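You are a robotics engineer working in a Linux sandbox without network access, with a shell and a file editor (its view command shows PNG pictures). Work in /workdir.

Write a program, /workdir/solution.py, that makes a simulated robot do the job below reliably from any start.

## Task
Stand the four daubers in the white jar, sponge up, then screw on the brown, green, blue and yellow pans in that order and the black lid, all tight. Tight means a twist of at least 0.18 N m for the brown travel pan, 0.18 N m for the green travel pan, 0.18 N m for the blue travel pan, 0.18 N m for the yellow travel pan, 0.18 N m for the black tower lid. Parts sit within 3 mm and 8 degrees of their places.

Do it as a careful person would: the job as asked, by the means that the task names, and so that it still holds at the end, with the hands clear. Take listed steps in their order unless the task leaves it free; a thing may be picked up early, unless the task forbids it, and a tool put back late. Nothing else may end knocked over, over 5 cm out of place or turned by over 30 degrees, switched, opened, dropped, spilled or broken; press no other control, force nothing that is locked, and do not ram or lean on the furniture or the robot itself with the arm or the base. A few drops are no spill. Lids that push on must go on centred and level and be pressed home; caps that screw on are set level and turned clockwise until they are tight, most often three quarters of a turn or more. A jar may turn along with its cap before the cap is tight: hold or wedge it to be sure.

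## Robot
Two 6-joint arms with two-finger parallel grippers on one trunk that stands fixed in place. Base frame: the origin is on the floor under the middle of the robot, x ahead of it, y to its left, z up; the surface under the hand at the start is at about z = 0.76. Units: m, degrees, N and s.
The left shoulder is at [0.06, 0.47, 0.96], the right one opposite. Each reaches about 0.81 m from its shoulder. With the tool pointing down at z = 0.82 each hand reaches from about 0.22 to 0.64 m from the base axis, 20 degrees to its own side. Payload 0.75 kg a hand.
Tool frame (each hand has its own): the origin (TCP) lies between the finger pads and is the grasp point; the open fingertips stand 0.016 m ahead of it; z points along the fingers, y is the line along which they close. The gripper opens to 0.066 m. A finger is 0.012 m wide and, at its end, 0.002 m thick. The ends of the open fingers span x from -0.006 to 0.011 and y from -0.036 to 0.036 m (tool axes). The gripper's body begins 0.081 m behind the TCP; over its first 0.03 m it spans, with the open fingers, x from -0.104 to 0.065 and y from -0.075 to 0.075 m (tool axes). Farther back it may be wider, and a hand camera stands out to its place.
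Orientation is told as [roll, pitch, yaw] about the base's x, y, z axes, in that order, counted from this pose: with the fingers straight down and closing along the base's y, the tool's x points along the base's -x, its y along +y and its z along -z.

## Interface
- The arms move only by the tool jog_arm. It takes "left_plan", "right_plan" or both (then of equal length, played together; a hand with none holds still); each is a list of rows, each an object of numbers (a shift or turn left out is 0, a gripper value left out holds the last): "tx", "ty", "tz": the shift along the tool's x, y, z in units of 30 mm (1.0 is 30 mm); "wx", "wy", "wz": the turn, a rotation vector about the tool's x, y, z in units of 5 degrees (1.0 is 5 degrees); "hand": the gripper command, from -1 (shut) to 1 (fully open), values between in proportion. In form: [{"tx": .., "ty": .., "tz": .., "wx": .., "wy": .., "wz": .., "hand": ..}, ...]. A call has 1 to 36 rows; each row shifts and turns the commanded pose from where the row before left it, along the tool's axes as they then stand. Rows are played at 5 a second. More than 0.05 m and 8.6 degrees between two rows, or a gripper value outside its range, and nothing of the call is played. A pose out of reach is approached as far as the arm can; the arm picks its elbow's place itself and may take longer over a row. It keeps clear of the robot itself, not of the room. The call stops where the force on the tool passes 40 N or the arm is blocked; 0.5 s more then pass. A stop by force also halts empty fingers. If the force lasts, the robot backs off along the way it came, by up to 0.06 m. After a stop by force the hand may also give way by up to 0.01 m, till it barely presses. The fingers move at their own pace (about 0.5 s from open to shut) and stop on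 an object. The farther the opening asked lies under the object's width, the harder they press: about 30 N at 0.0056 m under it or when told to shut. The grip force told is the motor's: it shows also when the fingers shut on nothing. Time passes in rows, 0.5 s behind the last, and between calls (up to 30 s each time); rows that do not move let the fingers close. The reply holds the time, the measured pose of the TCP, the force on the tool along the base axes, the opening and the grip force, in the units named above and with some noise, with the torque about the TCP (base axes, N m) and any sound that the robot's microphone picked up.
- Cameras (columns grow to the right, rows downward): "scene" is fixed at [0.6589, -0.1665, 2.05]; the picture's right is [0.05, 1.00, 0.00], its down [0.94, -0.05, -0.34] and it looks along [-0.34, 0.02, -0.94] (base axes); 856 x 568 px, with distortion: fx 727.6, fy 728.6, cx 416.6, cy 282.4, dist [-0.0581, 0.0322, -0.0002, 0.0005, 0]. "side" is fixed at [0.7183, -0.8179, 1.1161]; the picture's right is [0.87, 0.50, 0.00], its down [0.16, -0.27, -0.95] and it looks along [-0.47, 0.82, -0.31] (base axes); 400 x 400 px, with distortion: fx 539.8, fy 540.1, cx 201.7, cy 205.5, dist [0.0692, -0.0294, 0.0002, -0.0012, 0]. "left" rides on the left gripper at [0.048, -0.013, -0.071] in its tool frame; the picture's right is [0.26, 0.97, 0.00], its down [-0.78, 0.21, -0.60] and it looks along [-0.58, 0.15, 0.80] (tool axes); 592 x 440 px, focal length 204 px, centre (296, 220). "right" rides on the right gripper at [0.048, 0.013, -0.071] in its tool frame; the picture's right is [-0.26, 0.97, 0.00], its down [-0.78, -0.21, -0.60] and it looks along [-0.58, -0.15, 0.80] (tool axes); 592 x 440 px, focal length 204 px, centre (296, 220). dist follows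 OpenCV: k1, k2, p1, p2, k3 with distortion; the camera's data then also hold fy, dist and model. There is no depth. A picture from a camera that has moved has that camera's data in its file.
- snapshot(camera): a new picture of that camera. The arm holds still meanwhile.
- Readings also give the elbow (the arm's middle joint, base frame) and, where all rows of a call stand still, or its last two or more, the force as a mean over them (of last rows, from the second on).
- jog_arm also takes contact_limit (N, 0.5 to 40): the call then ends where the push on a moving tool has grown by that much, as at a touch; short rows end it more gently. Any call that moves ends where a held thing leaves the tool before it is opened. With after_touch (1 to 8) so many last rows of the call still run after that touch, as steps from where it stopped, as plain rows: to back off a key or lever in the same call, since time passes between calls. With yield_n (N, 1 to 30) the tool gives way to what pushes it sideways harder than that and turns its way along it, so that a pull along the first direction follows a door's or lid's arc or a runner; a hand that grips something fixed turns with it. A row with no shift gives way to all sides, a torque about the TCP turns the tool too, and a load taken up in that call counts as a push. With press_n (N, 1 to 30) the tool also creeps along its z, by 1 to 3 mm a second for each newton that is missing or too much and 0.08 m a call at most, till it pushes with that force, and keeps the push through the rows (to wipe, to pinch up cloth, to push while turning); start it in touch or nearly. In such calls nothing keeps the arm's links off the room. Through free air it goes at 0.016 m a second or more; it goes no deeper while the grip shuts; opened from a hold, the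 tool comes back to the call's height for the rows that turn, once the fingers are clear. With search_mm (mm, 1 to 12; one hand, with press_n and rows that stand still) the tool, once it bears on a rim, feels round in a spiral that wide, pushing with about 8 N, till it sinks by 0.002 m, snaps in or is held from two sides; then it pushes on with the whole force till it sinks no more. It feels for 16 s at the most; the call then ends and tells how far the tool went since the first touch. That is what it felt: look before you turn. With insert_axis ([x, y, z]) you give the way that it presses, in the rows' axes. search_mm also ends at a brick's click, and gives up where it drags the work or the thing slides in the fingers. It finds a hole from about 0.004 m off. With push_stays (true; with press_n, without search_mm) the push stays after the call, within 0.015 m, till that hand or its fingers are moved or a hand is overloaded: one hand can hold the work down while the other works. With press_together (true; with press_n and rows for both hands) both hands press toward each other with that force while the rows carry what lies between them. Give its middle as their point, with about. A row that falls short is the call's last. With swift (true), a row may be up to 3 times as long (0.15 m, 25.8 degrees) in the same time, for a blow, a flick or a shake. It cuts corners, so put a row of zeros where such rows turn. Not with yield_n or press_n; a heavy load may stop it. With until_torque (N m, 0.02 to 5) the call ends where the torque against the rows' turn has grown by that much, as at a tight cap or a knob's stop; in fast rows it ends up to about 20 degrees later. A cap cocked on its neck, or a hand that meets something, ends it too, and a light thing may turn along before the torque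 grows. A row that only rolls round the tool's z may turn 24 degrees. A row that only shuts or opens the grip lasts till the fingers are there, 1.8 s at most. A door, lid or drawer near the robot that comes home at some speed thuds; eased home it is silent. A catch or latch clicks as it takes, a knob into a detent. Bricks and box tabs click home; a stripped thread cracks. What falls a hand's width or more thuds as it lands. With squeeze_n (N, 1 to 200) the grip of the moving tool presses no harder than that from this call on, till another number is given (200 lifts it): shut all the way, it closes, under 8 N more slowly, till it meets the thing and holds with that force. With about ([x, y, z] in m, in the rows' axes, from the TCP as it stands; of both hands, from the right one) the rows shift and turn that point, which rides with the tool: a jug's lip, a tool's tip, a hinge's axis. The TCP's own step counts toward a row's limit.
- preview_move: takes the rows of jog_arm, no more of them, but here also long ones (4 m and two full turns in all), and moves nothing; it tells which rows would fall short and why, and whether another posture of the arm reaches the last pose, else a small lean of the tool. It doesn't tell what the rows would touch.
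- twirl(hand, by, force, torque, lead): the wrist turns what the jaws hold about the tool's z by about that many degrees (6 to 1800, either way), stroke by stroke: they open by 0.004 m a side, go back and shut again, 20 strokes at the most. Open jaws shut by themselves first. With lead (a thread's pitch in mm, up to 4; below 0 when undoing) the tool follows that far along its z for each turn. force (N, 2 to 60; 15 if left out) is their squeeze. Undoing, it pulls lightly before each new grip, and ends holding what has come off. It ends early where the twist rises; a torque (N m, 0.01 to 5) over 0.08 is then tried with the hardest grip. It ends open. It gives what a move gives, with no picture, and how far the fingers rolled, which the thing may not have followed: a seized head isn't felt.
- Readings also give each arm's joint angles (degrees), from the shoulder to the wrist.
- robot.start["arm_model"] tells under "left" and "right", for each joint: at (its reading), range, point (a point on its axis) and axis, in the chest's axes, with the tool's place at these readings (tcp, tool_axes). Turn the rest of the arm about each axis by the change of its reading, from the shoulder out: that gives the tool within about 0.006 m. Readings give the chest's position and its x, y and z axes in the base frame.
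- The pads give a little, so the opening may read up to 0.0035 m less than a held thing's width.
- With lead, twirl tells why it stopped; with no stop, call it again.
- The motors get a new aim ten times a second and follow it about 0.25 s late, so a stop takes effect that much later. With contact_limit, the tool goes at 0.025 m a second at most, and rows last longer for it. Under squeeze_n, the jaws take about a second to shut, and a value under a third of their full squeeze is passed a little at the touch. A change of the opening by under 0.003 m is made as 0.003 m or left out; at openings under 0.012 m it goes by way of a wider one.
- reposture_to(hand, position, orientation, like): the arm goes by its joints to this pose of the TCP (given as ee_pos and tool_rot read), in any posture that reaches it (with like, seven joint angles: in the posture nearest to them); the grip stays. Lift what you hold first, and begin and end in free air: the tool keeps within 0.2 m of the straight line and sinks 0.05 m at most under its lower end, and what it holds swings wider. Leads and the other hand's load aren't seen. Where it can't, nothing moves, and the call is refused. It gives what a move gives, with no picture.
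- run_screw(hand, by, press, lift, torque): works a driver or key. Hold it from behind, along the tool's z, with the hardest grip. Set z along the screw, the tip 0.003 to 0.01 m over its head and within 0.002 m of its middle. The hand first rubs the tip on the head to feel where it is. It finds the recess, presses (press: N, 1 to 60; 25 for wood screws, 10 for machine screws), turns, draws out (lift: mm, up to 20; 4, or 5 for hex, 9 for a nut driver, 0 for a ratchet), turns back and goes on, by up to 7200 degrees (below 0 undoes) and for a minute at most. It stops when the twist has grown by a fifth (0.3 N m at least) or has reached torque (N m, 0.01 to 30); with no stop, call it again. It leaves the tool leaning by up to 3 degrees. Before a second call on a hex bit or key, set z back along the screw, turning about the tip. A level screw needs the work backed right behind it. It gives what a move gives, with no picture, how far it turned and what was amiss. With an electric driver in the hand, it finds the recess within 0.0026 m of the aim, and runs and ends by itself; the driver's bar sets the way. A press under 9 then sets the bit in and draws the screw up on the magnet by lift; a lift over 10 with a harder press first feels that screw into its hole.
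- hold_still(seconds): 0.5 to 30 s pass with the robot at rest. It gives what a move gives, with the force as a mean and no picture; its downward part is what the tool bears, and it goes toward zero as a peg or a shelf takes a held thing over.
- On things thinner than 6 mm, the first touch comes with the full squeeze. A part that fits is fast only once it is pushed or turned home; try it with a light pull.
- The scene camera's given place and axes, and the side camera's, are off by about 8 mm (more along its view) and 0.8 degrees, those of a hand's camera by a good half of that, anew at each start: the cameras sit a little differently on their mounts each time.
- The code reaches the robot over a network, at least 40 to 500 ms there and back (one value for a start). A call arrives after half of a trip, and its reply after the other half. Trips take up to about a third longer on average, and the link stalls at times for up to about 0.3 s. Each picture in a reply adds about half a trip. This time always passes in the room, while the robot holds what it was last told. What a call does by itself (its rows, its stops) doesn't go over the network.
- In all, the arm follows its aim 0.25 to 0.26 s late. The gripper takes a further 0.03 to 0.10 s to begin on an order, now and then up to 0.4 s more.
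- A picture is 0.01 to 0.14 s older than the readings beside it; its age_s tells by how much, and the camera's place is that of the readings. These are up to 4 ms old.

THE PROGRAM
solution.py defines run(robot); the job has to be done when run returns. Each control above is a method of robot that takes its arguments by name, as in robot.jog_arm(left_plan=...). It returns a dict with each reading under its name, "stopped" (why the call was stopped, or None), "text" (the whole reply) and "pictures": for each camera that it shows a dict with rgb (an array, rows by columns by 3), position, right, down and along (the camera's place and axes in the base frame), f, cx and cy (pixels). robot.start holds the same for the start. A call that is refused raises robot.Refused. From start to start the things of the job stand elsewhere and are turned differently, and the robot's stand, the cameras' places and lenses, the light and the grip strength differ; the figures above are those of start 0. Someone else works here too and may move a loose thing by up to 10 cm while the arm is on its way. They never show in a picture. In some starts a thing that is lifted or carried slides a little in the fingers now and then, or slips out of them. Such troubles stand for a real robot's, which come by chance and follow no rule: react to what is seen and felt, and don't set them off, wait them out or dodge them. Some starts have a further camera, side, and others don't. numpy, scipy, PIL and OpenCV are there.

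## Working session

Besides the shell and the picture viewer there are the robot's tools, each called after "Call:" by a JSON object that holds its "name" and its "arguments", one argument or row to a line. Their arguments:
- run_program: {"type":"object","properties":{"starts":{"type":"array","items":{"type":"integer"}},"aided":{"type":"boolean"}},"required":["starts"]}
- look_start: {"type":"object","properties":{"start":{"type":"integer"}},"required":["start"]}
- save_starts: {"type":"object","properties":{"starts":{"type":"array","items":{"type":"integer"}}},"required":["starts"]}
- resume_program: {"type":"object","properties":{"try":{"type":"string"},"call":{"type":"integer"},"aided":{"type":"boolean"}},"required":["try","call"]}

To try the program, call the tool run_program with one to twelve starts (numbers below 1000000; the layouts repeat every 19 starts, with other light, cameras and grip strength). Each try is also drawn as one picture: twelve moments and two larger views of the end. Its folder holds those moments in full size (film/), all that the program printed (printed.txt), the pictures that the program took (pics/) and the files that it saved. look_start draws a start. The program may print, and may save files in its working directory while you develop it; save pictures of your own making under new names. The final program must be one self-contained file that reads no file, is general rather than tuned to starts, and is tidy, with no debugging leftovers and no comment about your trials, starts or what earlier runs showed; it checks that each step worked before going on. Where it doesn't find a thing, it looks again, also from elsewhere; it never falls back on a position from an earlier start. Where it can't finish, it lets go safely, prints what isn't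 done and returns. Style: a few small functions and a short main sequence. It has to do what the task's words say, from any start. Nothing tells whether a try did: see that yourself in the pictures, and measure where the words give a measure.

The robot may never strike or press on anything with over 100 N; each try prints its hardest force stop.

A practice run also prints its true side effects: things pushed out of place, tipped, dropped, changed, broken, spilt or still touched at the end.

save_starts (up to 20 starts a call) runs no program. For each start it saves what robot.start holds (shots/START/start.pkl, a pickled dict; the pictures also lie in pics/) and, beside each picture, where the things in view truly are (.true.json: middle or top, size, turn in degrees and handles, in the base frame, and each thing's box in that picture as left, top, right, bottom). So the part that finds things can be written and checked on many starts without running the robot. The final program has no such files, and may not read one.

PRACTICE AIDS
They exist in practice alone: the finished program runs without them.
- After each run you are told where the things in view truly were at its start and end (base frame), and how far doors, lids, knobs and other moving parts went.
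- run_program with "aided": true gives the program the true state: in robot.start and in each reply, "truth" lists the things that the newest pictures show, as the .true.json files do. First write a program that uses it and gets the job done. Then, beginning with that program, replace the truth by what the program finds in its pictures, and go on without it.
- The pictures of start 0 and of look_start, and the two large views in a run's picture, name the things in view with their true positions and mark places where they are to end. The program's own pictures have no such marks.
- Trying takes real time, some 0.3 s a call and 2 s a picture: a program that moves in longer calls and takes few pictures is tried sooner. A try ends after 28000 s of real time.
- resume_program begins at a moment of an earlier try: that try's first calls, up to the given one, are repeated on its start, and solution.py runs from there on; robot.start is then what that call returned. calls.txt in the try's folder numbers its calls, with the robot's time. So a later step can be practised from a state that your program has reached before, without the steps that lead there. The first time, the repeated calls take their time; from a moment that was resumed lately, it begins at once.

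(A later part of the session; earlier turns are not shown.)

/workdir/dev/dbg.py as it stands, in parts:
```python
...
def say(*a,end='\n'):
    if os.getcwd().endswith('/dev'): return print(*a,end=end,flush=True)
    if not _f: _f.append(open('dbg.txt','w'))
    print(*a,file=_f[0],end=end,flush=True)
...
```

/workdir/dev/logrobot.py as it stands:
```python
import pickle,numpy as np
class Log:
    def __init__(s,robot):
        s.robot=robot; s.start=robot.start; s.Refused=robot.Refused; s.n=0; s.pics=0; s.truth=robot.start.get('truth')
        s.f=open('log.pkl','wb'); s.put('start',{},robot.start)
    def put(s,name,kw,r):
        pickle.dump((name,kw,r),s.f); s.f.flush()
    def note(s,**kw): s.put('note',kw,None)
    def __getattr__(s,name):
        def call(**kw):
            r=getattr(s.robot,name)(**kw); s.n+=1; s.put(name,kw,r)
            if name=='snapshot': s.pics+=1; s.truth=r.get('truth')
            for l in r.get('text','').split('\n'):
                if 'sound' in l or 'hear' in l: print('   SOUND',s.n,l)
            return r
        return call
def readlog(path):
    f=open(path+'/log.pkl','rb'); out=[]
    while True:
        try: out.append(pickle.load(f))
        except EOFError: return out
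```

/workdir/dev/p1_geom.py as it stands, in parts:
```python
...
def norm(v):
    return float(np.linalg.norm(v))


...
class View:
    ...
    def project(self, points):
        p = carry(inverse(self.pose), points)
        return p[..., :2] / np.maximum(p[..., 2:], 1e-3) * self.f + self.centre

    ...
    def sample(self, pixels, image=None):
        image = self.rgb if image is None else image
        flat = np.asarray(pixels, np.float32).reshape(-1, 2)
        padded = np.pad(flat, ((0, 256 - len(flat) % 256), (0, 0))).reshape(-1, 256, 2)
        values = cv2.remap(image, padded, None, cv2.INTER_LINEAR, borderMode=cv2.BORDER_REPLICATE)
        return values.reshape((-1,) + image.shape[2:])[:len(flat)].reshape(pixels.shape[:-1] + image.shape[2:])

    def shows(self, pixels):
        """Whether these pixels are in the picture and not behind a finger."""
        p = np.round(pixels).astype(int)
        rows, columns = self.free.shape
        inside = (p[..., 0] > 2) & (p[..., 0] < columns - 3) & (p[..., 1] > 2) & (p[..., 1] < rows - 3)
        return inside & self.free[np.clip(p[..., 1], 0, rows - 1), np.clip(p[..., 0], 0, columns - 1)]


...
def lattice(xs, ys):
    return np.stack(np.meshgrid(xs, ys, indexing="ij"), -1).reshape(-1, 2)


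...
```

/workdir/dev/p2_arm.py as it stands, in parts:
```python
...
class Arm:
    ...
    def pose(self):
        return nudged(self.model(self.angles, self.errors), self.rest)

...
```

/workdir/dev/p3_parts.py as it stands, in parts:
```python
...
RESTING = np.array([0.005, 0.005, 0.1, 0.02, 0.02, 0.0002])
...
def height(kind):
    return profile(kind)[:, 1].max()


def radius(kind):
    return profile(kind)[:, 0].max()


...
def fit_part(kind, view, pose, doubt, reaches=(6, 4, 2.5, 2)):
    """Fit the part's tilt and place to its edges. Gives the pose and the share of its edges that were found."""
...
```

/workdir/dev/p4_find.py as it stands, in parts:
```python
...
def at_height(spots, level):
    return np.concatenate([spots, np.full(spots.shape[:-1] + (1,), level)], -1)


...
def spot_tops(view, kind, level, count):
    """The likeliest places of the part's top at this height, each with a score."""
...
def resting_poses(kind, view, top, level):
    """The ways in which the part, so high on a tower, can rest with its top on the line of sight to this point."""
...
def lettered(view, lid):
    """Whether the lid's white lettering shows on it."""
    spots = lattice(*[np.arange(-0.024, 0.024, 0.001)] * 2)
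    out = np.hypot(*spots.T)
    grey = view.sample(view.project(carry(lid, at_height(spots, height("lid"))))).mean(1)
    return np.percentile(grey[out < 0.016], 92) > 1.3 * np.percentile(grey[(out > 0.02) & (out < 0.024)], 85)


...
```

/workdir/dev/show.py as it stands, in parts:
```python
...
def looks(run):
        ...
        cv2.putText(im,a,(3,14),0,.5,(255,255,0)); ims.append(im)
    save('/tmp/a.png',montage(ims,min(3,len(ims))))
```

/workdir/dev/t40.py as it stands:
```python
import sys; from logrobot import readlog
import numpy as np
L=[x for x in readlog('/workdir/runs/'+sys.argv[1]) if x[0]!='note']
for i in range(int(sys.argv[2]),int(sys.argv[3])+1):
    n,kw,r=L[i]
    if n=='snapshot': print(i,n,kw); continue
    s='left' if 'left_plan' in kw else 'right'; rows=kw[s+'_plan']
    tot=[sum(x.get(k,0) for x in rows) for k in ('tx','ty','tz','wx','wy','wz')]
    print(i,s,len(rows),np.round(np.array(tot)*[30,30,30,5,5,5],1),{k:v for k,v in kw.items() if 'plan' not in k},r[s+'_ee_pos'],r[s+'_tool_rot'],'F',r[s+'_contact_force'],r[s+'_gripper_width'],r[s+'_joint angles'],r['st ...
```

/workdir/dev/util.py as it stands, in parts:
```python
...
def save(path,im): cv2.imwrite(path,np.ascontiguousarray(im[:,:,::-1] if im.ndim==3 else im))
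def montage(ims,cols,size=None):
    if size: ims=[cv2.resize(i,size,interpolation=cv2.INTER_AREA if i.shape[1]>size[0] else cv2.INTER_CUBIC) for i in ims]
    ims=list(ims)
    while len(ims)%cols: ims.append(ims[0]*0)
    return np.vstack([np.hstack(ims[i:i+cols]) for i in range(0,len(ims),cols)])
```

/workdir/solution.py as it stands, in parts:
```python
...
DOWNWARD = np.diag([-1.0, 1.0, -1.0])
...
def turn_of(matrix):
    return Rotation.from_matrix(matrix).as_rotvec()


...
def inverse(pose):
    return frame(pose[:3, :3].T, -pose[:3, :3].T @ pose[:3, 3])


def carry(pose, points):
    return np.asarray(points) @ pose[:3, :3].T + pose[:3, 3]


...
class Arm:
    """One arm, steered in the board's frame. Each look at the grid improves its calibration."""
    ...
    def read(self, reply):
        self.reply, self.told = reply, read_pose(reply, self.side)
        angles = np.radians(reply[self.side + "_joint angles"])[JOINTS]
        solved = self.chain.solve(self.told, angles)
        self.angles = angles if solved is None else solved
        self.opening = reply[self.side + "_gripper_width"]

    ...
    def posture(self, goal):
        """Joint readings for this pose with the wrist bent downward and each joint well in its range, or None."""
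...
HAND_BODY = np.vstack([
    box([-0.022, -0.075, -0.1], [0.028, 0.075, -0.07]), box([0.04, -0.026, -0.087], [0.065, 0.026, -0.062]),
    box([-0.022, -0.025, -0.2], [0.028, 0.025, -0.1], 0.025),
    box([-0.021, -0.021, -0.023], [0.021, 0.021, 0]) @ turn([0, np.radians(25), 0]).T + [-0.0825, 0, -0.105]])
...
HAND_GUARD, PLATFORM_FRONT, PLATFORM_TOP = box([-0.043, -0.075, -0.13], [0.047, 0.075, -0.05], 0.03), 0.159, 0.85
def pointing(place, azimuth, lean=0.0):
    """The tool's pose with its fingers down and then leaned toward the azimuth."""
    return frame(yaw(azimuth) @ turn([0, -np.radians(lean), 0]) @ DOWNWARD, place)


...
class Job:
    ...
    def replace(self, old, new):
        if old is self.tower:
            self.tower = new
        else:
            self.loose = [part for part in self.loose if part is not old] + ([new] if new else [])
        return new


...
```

```bash
cd /workdir/runs; ls 032_start1; grep -H "TROUBLE\|DONE\|bad grip" 032_*/dbg.txt; grep -H SEAT 032_*/dbg.txt
```

```text
calls.txt
dbg.txt
film
film.png
log.pkl
pics
printed.txt
solution.py
032_start1/dbg.txt:TROUBLE the dauber is not where it was at call 22 pic 9
032_start1/dbg.txt:DONE troubles 1 calls 610
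032_start12/dbg.txt:TROUBLE the lid is not where it was at call 549 pic 89
032_start12/dbg.txt:TROUBLE the lid is not where it was at call 556 pic 91
032_start12/dbg.txt:TROUBLE the lid is not where it was at call 568 pic 95
032_start12/dbg.txt:TROUBLE the lid is not where it was at call 575 pic 97
032_start14/dbg.txt:TROUBLE the dauber is not where it was at call 150 pic 28
032_start14/dbg.txt:TROUBLE the right arm is held up at call 184 pic 31
032_start14/dbg.txt:TROUBLE the right arm is held up at call 206 pic 36
032_start14/dbg.txt:TROUBLE the right arm is held up at call 218 pic 37
032_start3/dbg.txt:TROUBLE the right arm is held up at call 80 pic 17
032_start3/dbg.txt:TROUBLE the right arm is held up at call 92 pic 19
032_start3/dbg.txt:TROUBLE the right arm is held up at call 113 pic 25
032_start3/dbg.txt:TROUBLE the right arm is held up at call 125 pic 27
032_start5/dbg.txt:TROUBLE the dauber is not where it was at call 167 pic 33
032_start5/dbg.txt:TROUBLE a dauber does not go into the jar at call 264 pic 50
032_start5/dbg.txt:DONE troubles 2 calls 755
032_start6/dbg.txt:TROUBLE the dauber is not where it was at call 22 pic 9
032_start6/dbg.txt:TROUBLE the dauber is not where it was at call 30 pic 11
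032_start6/dbg.txt:TROUBLE the dauber is not where it was at call 50 pic 18
032_start6/dbg.txt:TROUBLE the dauber is not where it was at call 58 pic 20
032_start1/dbg.txt:   SEAT brown [0.6 0.2 7.6] [ 0.8 -0.4  3.2] [3.8 3.  3. ] az 47
032_start1/dbg.txt:   SEAT green [-0.3 -0.3  7.9] [-1.1 -1.7  1.6] [1.9 1.5 1.6] az 47
032_start1/dbg.txt:   SEAT blue [0.1 0.4 9. ] [0.  0.1 2. ] [3.3 3.4 2. ] az 47
032_start1/dbg.txt:   SEAT yellow [-0.8 -0.1  7.9] [0.3 0.7 1.9] [1.8 2.1 1.7] az 47
032_start1/dbg.txt:   SEAT lid [-0.7 -0.3  8. ] [0.2 0.9 2.7] [2.3 3.4 2.5] az 47
032_start12/dbg.txt:   SEAT brown [-0.5 -0.6  8.7] [0.7 0.7 1.9] [2.7 3.6 1.8] az 58
032_start12/dbg.txt:   SEAT green [-0.4  0.5  8.5] [ 0.6 -0.   1.7] [2.2 2.8 1.6] az 58
032_start12/dbg.txt:   SEAT blue [-0.1 -0.7  6.5] [0.8 0.4 1.6] [2.6 4.1 1.2] az 58
032_start12/dbg.txt:   SEAT yellow [0.1 0.3 7.1] [0.6 1.4 4.6] [2.7 4.5 2. ] az 58
032_start5/dbg.txt:   SEAT brown [ 0.2 -0.2  7.9] [ 0.8 -0.1  2.3] [2.9 2.1 2. ] az 51
032_start5/dbg.txt:   SEAT green [-0.7  0.3  7.4] [ 0.3 -1.5  2.2] [2.9 1.6 1.8] az 51
032_start5/dbg.txt:   SEAT blue [-0.3  0.7  9.4] [ 1.  -0.   2.2] [1.9 1.2 2. ] az 51
032_start5/dbg.txt:   SEAT yellow [-0.3 -0.1  7.2] [-0.1 -0.8  2.7] [1.8 1.7 2.7] az 51
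032_start5/dbg.txt:   SEAT lid [-0.5  0.4  8.4] [ 0.2 -0.8  2.7] [1.3 0.3 2.6] az 51
```

```bash
cd /workdir/dev; sed -n 3,200p ../runs/032_start3/dbg.txt | cut -c1-170 | tail -32; python t40.py 032_start3 73 80 | cut -c1-330; cat > t38.py <<'EOF'
from show import *
ims=[]
for a in sys.argv[1:]:
    run,ns=a.split(':'); V=looks(run)
    for n in map(int,ns.split(',')):
        im=cv2.resize(np.clip(V[n].rgb*1.2,0,255).astype('u1'),(592,440)); cv2.putText(im,'%s %d'%(run,n),(3,14),0,.5,(255,255,0)); ims.append(im)
save('/tmp/a.png',montage(ims,min(3,len(ims))))
EOF
python t38.py 032_start1:9 032_start12:89 032_start14:28 032_start3:17 032_start5:33 032_start6:9
```

```text
   load 10 [ 3.   0.  31.6] tilt [ 0.  -0.1] was [ 3.9  0.  31.8] tilt [-0.1 -0.1] q 1.00
   seen jar [-47.8 -41.2   0. ] tilt [-0.  -0.1] moved [0.2 0.4 0. ]
   slots 79.0 0.49 [26, 21, 23, 27]
   load 11 [ 3.  -0.  31.5] tilt [ 0.3 -0.1] was [ 3.   0.  31.6] tilt [ 0.  -0.1] q 1.00
   in [-1.4 -0.9 18.7]
   load 12 [ 2.9  0.2 31.3] tilt [0.5 0. ] was [ 3.  -0.  31.5] tilt [ 0.3 -0.1] q 0.92
   seen jar [-47.7 -41.    0. ] tilt [ 0.  -0.1] moved [0.2 0.1 0. ]
   slots 80.0 0.43 [25, 20, 23, 96]
survey jar[-48 -41] bro[ 119 -205]t9 gre[-77 178] blu[   1 -148] yel[102 146] lid[  44 -240] dau[84 71] dau[ 131 -123] dau[-119  -69]t90
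== step 1 0 call 51 pic 14
move dauber right Grip(along=0.012, opening=0.026, lean=90) 0 to [ -75.  -120.     7.2]
   seen dauber [-119.5  -68.2    1.3] tilt [-57.3  -1.4] moved [-0.1  0.6  0. ]
   grip 0.0135 12.9 [-0.7  0.5 -0. ]
   load 16 [15.7  0.4 12. ] tilt [-57.2  -0. ] was [14.4  0.  12.1] tilt [-57.3  -0.1] q 0.95
move dauber right Grip(along=0.012, opening=0.026, lean=45) 0 to [ -75. -120.    0.]
   seen dauber [ -74.  -117.3    7.2] tilt [-39.8  41.2] moved [ 1.   2.7 -0. ]
TROUBLE the right arm is held up at call 80 pic 17
survey jar[-48 -41] bro[ 119 -204]t9 gre[-77 178] blu[   1 -148] yel[102 146] lid[  44 -240] dau[84 71] dau[ 131 -123] dau[ -74 -118]t90
== step 1 0 call 86 pic 18
move dauber right Grip(along=0.012, opening=0.026, lean=45) 0 to [ -75. -120.    0.]
   seen dauber [ -73.9 -117.1    7.2] tilt [-40.5  40.5] moved [-0.1  0.4 -0. ]
TROUBLE the right arm is held up at call 92 pic 19
survey jar[-48 -41] bro[ 118 -204]t10 lid[  44 -240] dau[ -74 -117]t90 blu[   1 -147] yel[102 145] dau[84 72] dau[ 131 -123] gre[-77 177]
== step 1 0 call 107 pic 24
move dauber right Grip(along=0.012, opening=0.026, lean=45) 0 to [ -75. -120.    0.]
   seen dauber [ -73.8 -117.2    7.2] tilt [-40.5  40.5] moved [ 0.2  0.2 -0. ]
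TROUBLE the right arm is held up at call 113 pic 25
survey jar[-48 -41] bro[ 119 -204]t9 gre[-77 178] blu[   1 -148] yel[102 145] lid[  44 -240] dau[84 71] dau[ 131 -123] dau[ -74 -117]t90
== step 1 0 call 119 pic 26
move dauber right Grip(along=0.012, opening=0.026, lean=45) 0 to [ -75. -120.    0.]
   seen dauber [ -73.9 -117.2    7.2] tilt [-40.3  40.7] moved [-0.3  0.1 -0. ]
TROUBLE the right arm is held up at call 125 pic 27
73 right 3 [0 0 0 0 0 0] {'squeeze_n': 200} [0.3077, -0.1337, 0.7848] [-1.8, 2.9, 135.3] F [1.0, 0.6, 0.7] 0.0256 [55.1, 29.1, 0.0, 105.0, -4.5, 44.7, -77.1] None []
74 right 8 [  1.4  -2.3 -31.1   0.3   0.   -0. ] {} [0.3071, -0.1347, 0.8132] [-1.5, 3.0, 135.1] F [0.4, -0.6, -0.3] 0.0256 [55.1, 25.5, 0.0, 104.4, -4.3, 49.2, -77.2] None []
75 right 6 [  0.9   0.2 -15.3  -0.2   0.1   0.1] {} [0.3068, -0.1345, 0.8279] [-1.4, 2.9, 134.9] F [1.3, 2.0, -1.3] 0.0256 [55.1, 23.8, 0.0, 103.8, -4.0, 51.6, -77.4] None []
76 right 12 [-4.1  0.7 -5.  -1.3 41.7  1.7] {} [0.3022, -0.132, 0.8316] [-0.9, 45.1, 135.1] F [-0.3, -2.0, -0.1] 0.0256 [72.2, 36.7, 0.0, 93.1, -40.8, 77.6, -44.2] None []
77 snapshot {'camera': 'right'}
78 right 6 [-20.7  -2.8  15.6  -0.4  -0.2   0.9] {} [0.3028, -0.1296, 0.8283] [-1.3, 45.1, 134.5] F [-0.8, -5.4, 1.8] 0.0256 [72.2, 37.4, 0.0, 92.5, -40.8, 77.5, -43.7] None []
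79 right 6 [-8.7 -0.7  6.9 -0.1 -0.1  0.3] {} [0.3028, -0.1293, 0.8283] [-1.4, 45.0, 134.5] F [-1.5, -5.0, 1.5] 0.0256 [72.2, 37.5, 0.0, 92.4, -40.8, 77.5, -43.7] None []
80 right 6 [-6.9 -0.4  5.6 -0.2 -0.1  0.2] {} [0.3028, -0.1291, 0.8284] [-1.4, 45.0, 134.5] F [-0.2, -4.7, 1.4] 0.0256 [72.3, 37.5, 0.0, 92.4, -40.8, 77.5, -43.7] None []
```

View /tmp/a.png

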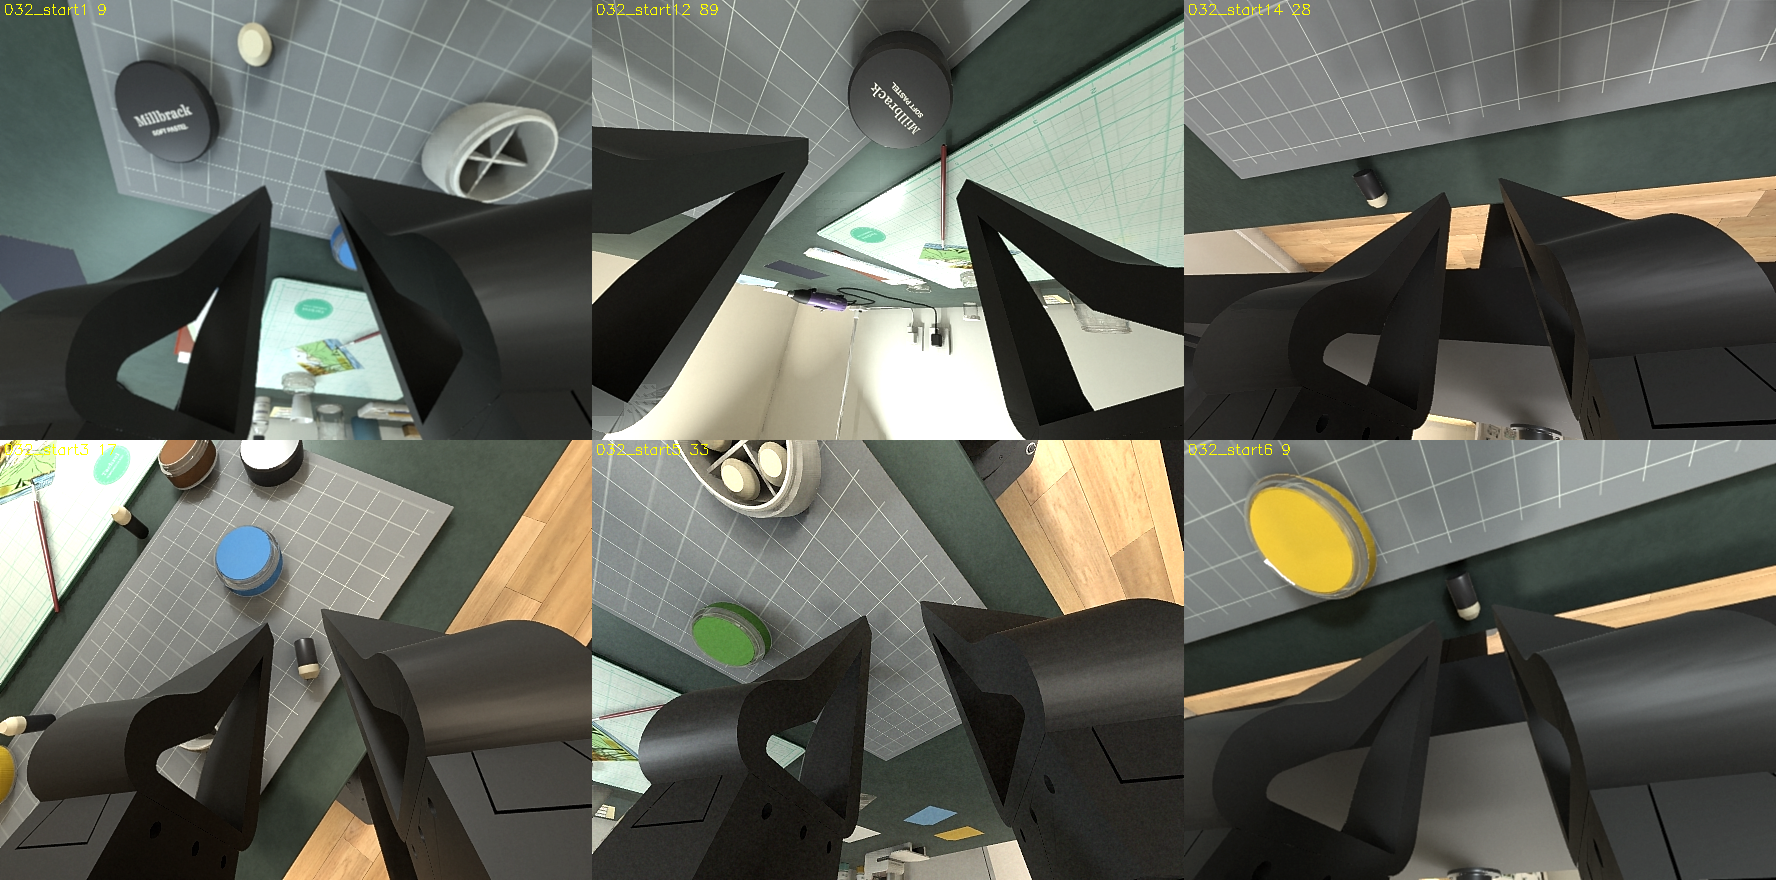

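```bash
cd /workdir/dev; cat > t39.py <<'EOF'
from show import *
def dbg(kind,view,level=0.):
    for score, top in spot_tops(view, kind, height(kind) + level, 8):
        reach = max(5, round(min(0.008, radius(kind) * 0.7) * view.f / norm(view.pose[:3, 3] - top)))
        fits = [fit_part(kind, view, pose, RESTING, sorted({reach, 5, 3, 2}, reverse=True)) for pose in resting_poses(kind, view, top, level)]
        print('  ',kind,'%.2f'%score,top*1e3,[(sh(p),'%.2f'%q) for p,q in fits],kind=='lid' and fits and lettered(view,fits[0][0]))
def col(view,P):
    pixels = view.project(at_height(lattice(np.arange(-0.1, 0.1, 0.007), np.arange(-0.25, 0.25, 0.007)), 0))
    board = view.sample(pixels[view.shows(pixels)] if view.shows(pixels).sum() > 20 else pixels)
    grey = np.median(board[board.mean(1) >= np.percentile(board.mean(1), 35)], 0)
    c=view.sample(view.project(np.array(P))); r=np.log((c+8)/(grey+8))
    print('  grey',grey,c.tolist(),np.round(np.stack([r.mean(1),r[:,0]-r[:,1],r[:,2]-r[:,1]],1)*100).tolist())
if __name__=='__main__':
    V=looks('032_start12'); dbg('lid',V[89]); col(V[89],[[.101+d,.059,.0137] for d in (-.02,.02)]+[[.14,.059,-.006]])
    V=looks('032_start6'); dbg('dauber',V[9]); col(V[9],[[-.125,-.068,.006],[-.141,-.068,.006]])
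EOF
python t39.py; python - <<'EOF'
from logrobot import readlog
L=[x for x in readlog('/workdir/runs/032_start3') if x[0]!='note']; print([l for l in L[78][2]['text'].split('\n') if 'hand' in l])
EOF
grep -n -B22 -A3 "TROUBLE" ../runs/032_start5/dbg.txt | cut -c1-150
```

```text
   lid 0.51 [93.  70.  13.7] [('[92.2 72.2  0. ] tilt [-0. -0.]', '0.41')] False
  grey [112.7 118.2 115. ] [[55.21875, 56.48828125, 54.70703125], [71.29296875, 72.9609375, 70.46875], [55.001953125, 65.9755859375, 59.970703125]] [[-66.0, 2.0, -0.0], [-44.0, 2.0, -1.0], [-59.0, -12.0, -6.0]]
  grey [127.4 130.9 110.1] [[44.5, 44.5, 43.5], [146.4453125, 141.625, 118.7265625]] [[-92.0, 3.0, 14.0], [9.0, 6.0, -0.0]]
["right hand out of reach, approached as far as the arm can: row 1 (row 1: the arm would meet the robot's body; short by 0.008 m and 0.0 degrees)"]
33-   look 22 [ 2.2 -0.8 -1.3]
34-   load 22 [16.   0.2 10.7] tilt [-57.3  -0.3] was [15.2 -0.  10.7] tilt [-57.3   0. ] q 1.00
35-move dauber right Grip(along=0.012, opening=0.026, lean=45) 0 to [  30. -195.    0.]
36-   seen dauber [  32.1 -194.     7.2] tilt [-40.1  40.9] moved [ 2.1  1.  -0. ]
37-   grip 0.0136 12.7 [-0.3 -0.6  0.7]
38-   load 24 [11.3  0.6 20.3] tilt [-39.5   0. ] was [11.2 -0.  21.1] tilt [-40.5   0.2] q 0.85
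39-   seen dauber [  31.6 -193.7   -0. ] tilt [0. 0.] moved [ 1.6  1.3 -0. ]
40-   grip 0.0137 13.2 [1.1 0.4 0.5]
41-   load 26 [ 4.3 -0.  30.9] tilt [ 0.  -0.1] was [ 4.1  0.  31. ] tilt [-0.2 -0.1] q 1.00
42-   seen jar [-70.7  -7.3   0. ] tilt [0. 0.] moved [ 0.5 -0.7  0. ]
43-   slots 64.0 0.37 [92, 19, 36, 93]
44-   load 27 [ 4.2  0.2 30.8] tilt [0.2 0. ] was [ 4.3 -0.  30.9] tilt [ 0.  -0.1] q 1.00
45-   in [-0.1 -0.5 21. ]
46-   load 28 [ 4.3  0.2 30.7] tilt [0.3 0. ] was [ 4.2  0.2 30.8] tilt [0.2 0. ] q 0.90
47-   seen jar [-70.6  -7.4   0. ] tilt [ 0.1 -0. ] moved [ 0.1 -0.1  0. ]
48-   slots 64.0 0.37 [94, 18, 97, 93]
49-survey jar[-71  -7] bro[  95 -247] gre[51 25] blu[  42 -116] yel[-91 174] lid[ -43 -248] dau[ 27 242]
50-== step 3 0 call 143 pic 30
51-move dauber left Grip(along=0.0185, opening=0.026, lean=0) 320 to [-75.  90.   0.]
52-   seen dauber [ 27.1 242.2   0. ] tilt [ 0. -0.] moved [0.1 0.1 0. ]
53-   grip 0.0136 12.5 [ 1.5  0.7 -0. ]
54-   load 32 [ 5.2  0.  30.4] tilt [-0.1  0.1] was [ 4.6 -0.  30.5] tilt [-0.1  0.1] q 1.00
55:TROUBLE the dauber is not where it was at call 167 pic 33
56-survey jar[-71  -7] bro[  95 -248] gre[51 25] blu[  42 -116] yel[-91 174] lid[ -43 -248] dau[ 12 118]
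57-== step 3 0 call 173 pic 34
58-move dauber left Grip(along=0.0185, opening=0.026, lean=12) 310 to [-75.  45.   0.]
--
66-   seen jar [-70.6  -7.3   0. ] tilt [ 0.  -0.1] moved [ 0.5 -0.7  0. ]
67-   slots 64.0 0.37 [94, 20, 97, 93]
68-   load 39 [ 4.  -0.1 30.5] tilt [0.5 0.1] was [ 4.  -0.  30.6] tilt [0.4 0.1] q 1.00
69-   in [ 1.9  2.4 27. ]
70-   load 40 [ 4.5  0.1 30.4] tilt [0.7 0.2] was [ 4.  -0.1 30.5] tilt [0.5 0.1] q 1.00
71-   load 41 [ 4.5  0.1 30.5] tilt [0.6 0.2] was [ 4.5  0.1 30.4] tilt [0.7 0.2] q 1.00
72-   seen jar [-70.2  -6.7   0. ] tilt [ 0. -0.] moved [0.4 0.7 0. ]
73-   load 42 [ 4.5  0.  30.4] tilt [0.7 0.2] was [ 4.5  0.1 30.5] tilt [0.6 0.2] q 1.00
74-   in [ 1.8  3.2 27.1]
75-   load 43 [ 4.5 -0.1 30.3] tilt [0.8 0.2] was [ 4.5  0.  30.4] tilt [0.7 0.2] q 1.00
76-   load 44 [ 4.5 -0.  30.3] tilt [0.8 0.2] was [ 4.5 -0.1 30.3] tilt [0.8 0.2] q 1.00
77-   seen jar [-69.6  -5.7   0. ] tilt [ 0.1 -0. ] moved [0.7 1.  0. ]
78-   load 45 [ 4.5  0.1 30.2] tilt [0.9 0.2] was [ 4.5 -0.  30.3] tilt [0.8 0.2] q 1.00
79-   in [ 2.8  3.  26.9]
80-   load 46 [ 4.4  0.1 30.2] tilt [1.  0.2] was [ 4.5  0.1 30.2] tilt [0.9 0.2] q 1.00
81-   load 47 [ 4.4  0.  30.2] tilt [1.  0.2] was [ 4.4  0.1 30.2] tilt [1.  0.2] q 1.00
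82-   seen jar [-69.   -4.5   0. ] tilt [0.1 0. ] moved [0.5 1.2 0. ]
83-   load 48 [ 4.5 -0.  30.2] tilt [1.1 0.2] was [ 4.4  0.  30.2] tilt [1.  0.2] q 1.00
84-   in [ 1.2  3.1 26.9]
85-   load 49 [ 4.4  0.1 30.1] tilt [1.1 0.2] was [ 4.5 -0.  30.2] tilt [1.1 0.2] q 0.96
86-   load 50 [ 4.4  0.  30.2] tilt [1.1 0.2] was [ 4.4  0.1 30.1] tilt [1.1 0.2] q 1.00
87-   seen jar [-68.7  -3.9   0. ] tilt [ 0. -0.] moved [ 0.4  0.6 -0. ]
88:TROUBLE a dauber does not go into the jar at call 264 pic 50
89-   load 51 [ 4.3 -0.1 30.2] tilt [1.1 0.2] was [ 4.4  0.  30.2] tilt [1.1 0.2] q 0.92
90-survey jar[-69  -4] bro[  96 -250] lid[ -42 -248] dau[-71  16] gre[51 23] blu[  42 -116] yel[-91 173]
91-== step 3 0 call 289 pic 56
```

```bash
cd /workdir/dev; grep -n preview exp.py x1.py | head -3; cat > x2.py <<'EOF'
import sys,re; sys.path.insert(0,'/workdir/dev')
from p7_job import *
def run(robot):
    arm=Arm(robot,'right'); arm.base=np.eye(4)
    def rows(ps):
        out=[]
        for a,b in zip(ps,ps[1:]):
            s=inverse(a)@b; out.append(dict(zip(("tx","ty","tz","wx","wy","wz"),np.r_[s[:3,3]/.03,np.degrees(turn_of(s[:3,:3]))/5].tolist())))
        return out
    first=True
    for y in (-.13,-.27):
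     for lean in (0,45,-45,24):
      for az in range(-180,180,45):
        P=lambda x,z=.78: pointing([x,y,z],az,lean)
        xs=np.arange(.36,.17,-.006)
        if arm.posture(P(.34)) is None: continue
        try: robot_r=robot.reposture_to(hand='right',position=[.34,y,.93],orientation=Rotation.from_matrix(P(.34)[:3,:3]@DOWNWARD).as_euler('xyz',degrees=True).tolist(),like=np.insert(np.degrees(arm.posture(P(.34,.93))),2,0).tolist())
        except Exception as e: continue
        arm.read(robot_r)
        t=robot.preview_move(right_plan=rows([arm.told,P(.36,.85)]+[P(x) for x in xs]))['text']
        if first: print(t); first=False
        m=re.search(r"row (\d+): the arm would meet",t)
        def mine(x):
            g=carry(P(x),np.vstack([HAND_GUARD,HAND_BODY])); return np.maximum(g[:,0]-PLATFORM_FRONT,g[:,2]-PLATFORM_TOP).min()
        lim=next((x for x in xs if mine(x)<0),0)
        say(y,lean,az,'robot %s'%(m and '%.3f'%xs[max(int(m[1])-2,0)]),'mine %.3f'%lim, '' if m else t[:150].replace('\n',' '))
EOF
cp x2.py ../solution.py
```

```text
(no output)
```

Call:
{"name": "run_program", "arguments": {
  "starts": [3],
  "aided": true
}}

```text
start 3: the program ran to its end; ended at 153 s after 104 calls; force stops 0; side effects: none; picture: runs/033_start3/film.png
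truly, at the start (base frame, m): white dauber jar middle [0.347, -0.073, 0.783], turned -15.0 degrees; dauber middle [0.261, -0.1, 0.767], turned 91.0 degrees; dauber middle [0.424, -0.096, 0.78], turned -28.0 degrees; dauber middle [0.526, -0.156, 0.774], turned -180.0 degrees; dauber middle [0.48, 0.039, 0.78], turned 126.0 degrees; brown travel pan middle [0.514, -0.238, 0.774], turned 92.0 degrees; green travel pan middle [0.32, 0.146, 0.775], turned -118.0 degrees; blue travel pan middle [0.395, -0.18, 0.775], turned 89.0 degrees; yellow travel pan middle [0.498, 0.113, 0.775], turned 0.0 degrees; black tower lid middle [0.438, -0.273, 0.773], turned 71.0 degrees; grey project board middle [0.395, -0.033, 0.763], turned -90.0 degrees; fine red paintbrush middle [0.624, -0.091, 0.768], turned -33.0 degrees
truly, at the end (base frame, m): white dauber jar middle [0.347, -0.073, 0.783], turned -15.0 degrees; dauber middle [0.261, -0.1, 0.767], turned 91.0 degrees; dauber middle [0.424, -0.096, 0.78], turned -28.0 degrees; dauber middle [0.526, -0.156, 0.774], turned -180.0 degrees; dauber middle [0.48, 0.039, 0.78], turned 126.0 degrees; brown travel pan middle [0.514, -0.238, 0.774], turned 92.0 degrees; green travel pan middle [0.32, 0.146, 0.775], turned -118.0 degrees; blue travel pan middle [0.395, -0.18, 0.775], turned 89.0 degrees; yellow travel pan middle [0.498, 0.113, 0.775], turned 0.0 degrees; black tower lid middle [0.438, -0.273, 0.773], turned 71.0 degrees; grey project board middle [0.395, -0.033, 0.763], turned -90.0 degrees; fine red paintbrush middle [0.624, -0.091, 0.768], turned -33.0 degrees; red rubber stamp strip middle [0.727, -0.344, 0.762], turned -99.0 degrees; navy card middle [0.64, -0.52, 0.76], turned -4.0 degrees; cloud stencil pack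 middle [0.722, -0.324, 0.764], turned -81.0 degrees
right hand would fall short: row 29, 30, 31, 32, 33 (row 29: the arm would meet the robot's body; short by 0.003 m and 0.0 degrees; no clear posture reaches the last pose from here)
```

```bash
cd /workdir/runs; cut -c1-200 033_start3/dbg.txt
```

```text
-0.13 0 -180 robot 0.198 mine 0.198 
-0.13 0 -90 robot 0.228 mine 0.234 
-0.13 0 -45 robot 0.228 mine 0.240 
-0.13 0 0 robot 0.198 mine 0.222 
-0.13 0 45 robot 0.228 mine 0.240 
-0.13 0 90 robot 0.228 mine 0.234 
-0.13 0 135 robot 0.228 mine 0.240 
-0.13 45 -180 robot 0.180 mine 0.000 
-0.13 45 -90 robot 0.246 mine 0.234 
-0.13 45 -45 robot 0.270 mine 0.300 
-0.13 45 0 robot 0.276 mine 0.282 
-0.13 45 90 robot 0.240 mine 0.234 
-0.13 45 135 robot 0.198 mine 0.204 
-0.13 -45 -180 robot 0.336 mine 0.318 
-0.13 -45 -90 robot 0.246 mine 0.234 
-0.13 -45 -45 robot 0.204 mine 0.210 
-0.13 -45 0 robot 0.186 mine 0.000 
-0.13 -45 90 robot 0.246 mine 0.234 
-0.13 -45 135 robot 0.300 mine 0.294 
-0.13 24 -180 robot 0.174 mine 0.174 
-0.13 24 -90 robot 0.228 mine 0.234 
-0.13 24 -45 robot 0.246 mine 0.264 
-0.13 24 0 robot 0.252 mine 0.252 
-0.13 24 90 robot 0.228 mine 0.234 
-0.13 24 135 robot 0.210 mine 0.222 
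-0.27 0 -180 robot 0.192 mine 0.198 
-0.27 0 -135 robot None mine 0.240 right hand would fall short: row 17, 18, 19, 20, 21, 22, 23, 24, 25, 26, 27, 28, 29, 30, 31, 32, 33 (row 17: joint 6 at its end (1 is at the shoulder)
-0.27 0 -90 robot 0.228 mine 0.234 
-0.27 0 -45 robot 0.228 mine 0.240 
-0.27 0 0 robot 0.192 mine 0.222 
-0.27 0 45 robot 0.228 mine 0.240 
-0.27 0 90 robot 0.228 mine 0.234 
-0.27 0 135 robot 0.228 mine 0.240 
-0.27 45 -180 robot 0.180 mine 0.000 
-0.27 45 -90 robot 0.246 mine 0.234 
-0.27 45 -45 robot 0.270 mine 0.300 
-0.27 45 0 robot 0.270 mine 0.282 
-0.27 45 90 robot 0.240 mine 0.234 
-0.27 45 135 robot 0.198 mine 0.204 
-0.27 -45 -180 robot 0.336 mine 0.318 
-0.27 -45 -90 robot 0.240 mine 0.234 
-0.27 -45 -45 robot 0.204 mine 0.210 
-0.27 -45 0 robot 0.186 mine 0.000 
-0.27 -45 45 robot 0.204 mine 0.210 
-0.27 -45 90 robot 0.246 mine 0.234 
-0.27 -45 135 robot 0.300 mine 0.294 
-0.27 24 -180 robot 0.174 mine 0.174 
-0.27 24 -90 robot 0.228 mine 0.234 
-0.27 24 -45 robot 0.246 mine 0.264 
-0.27 24 0 robot 0.264 mine 0.252 
-0.27 24 90 robot 0.222 mine 0.234 
-0.27 24 135 robot 0.210 mine 0.222 
```

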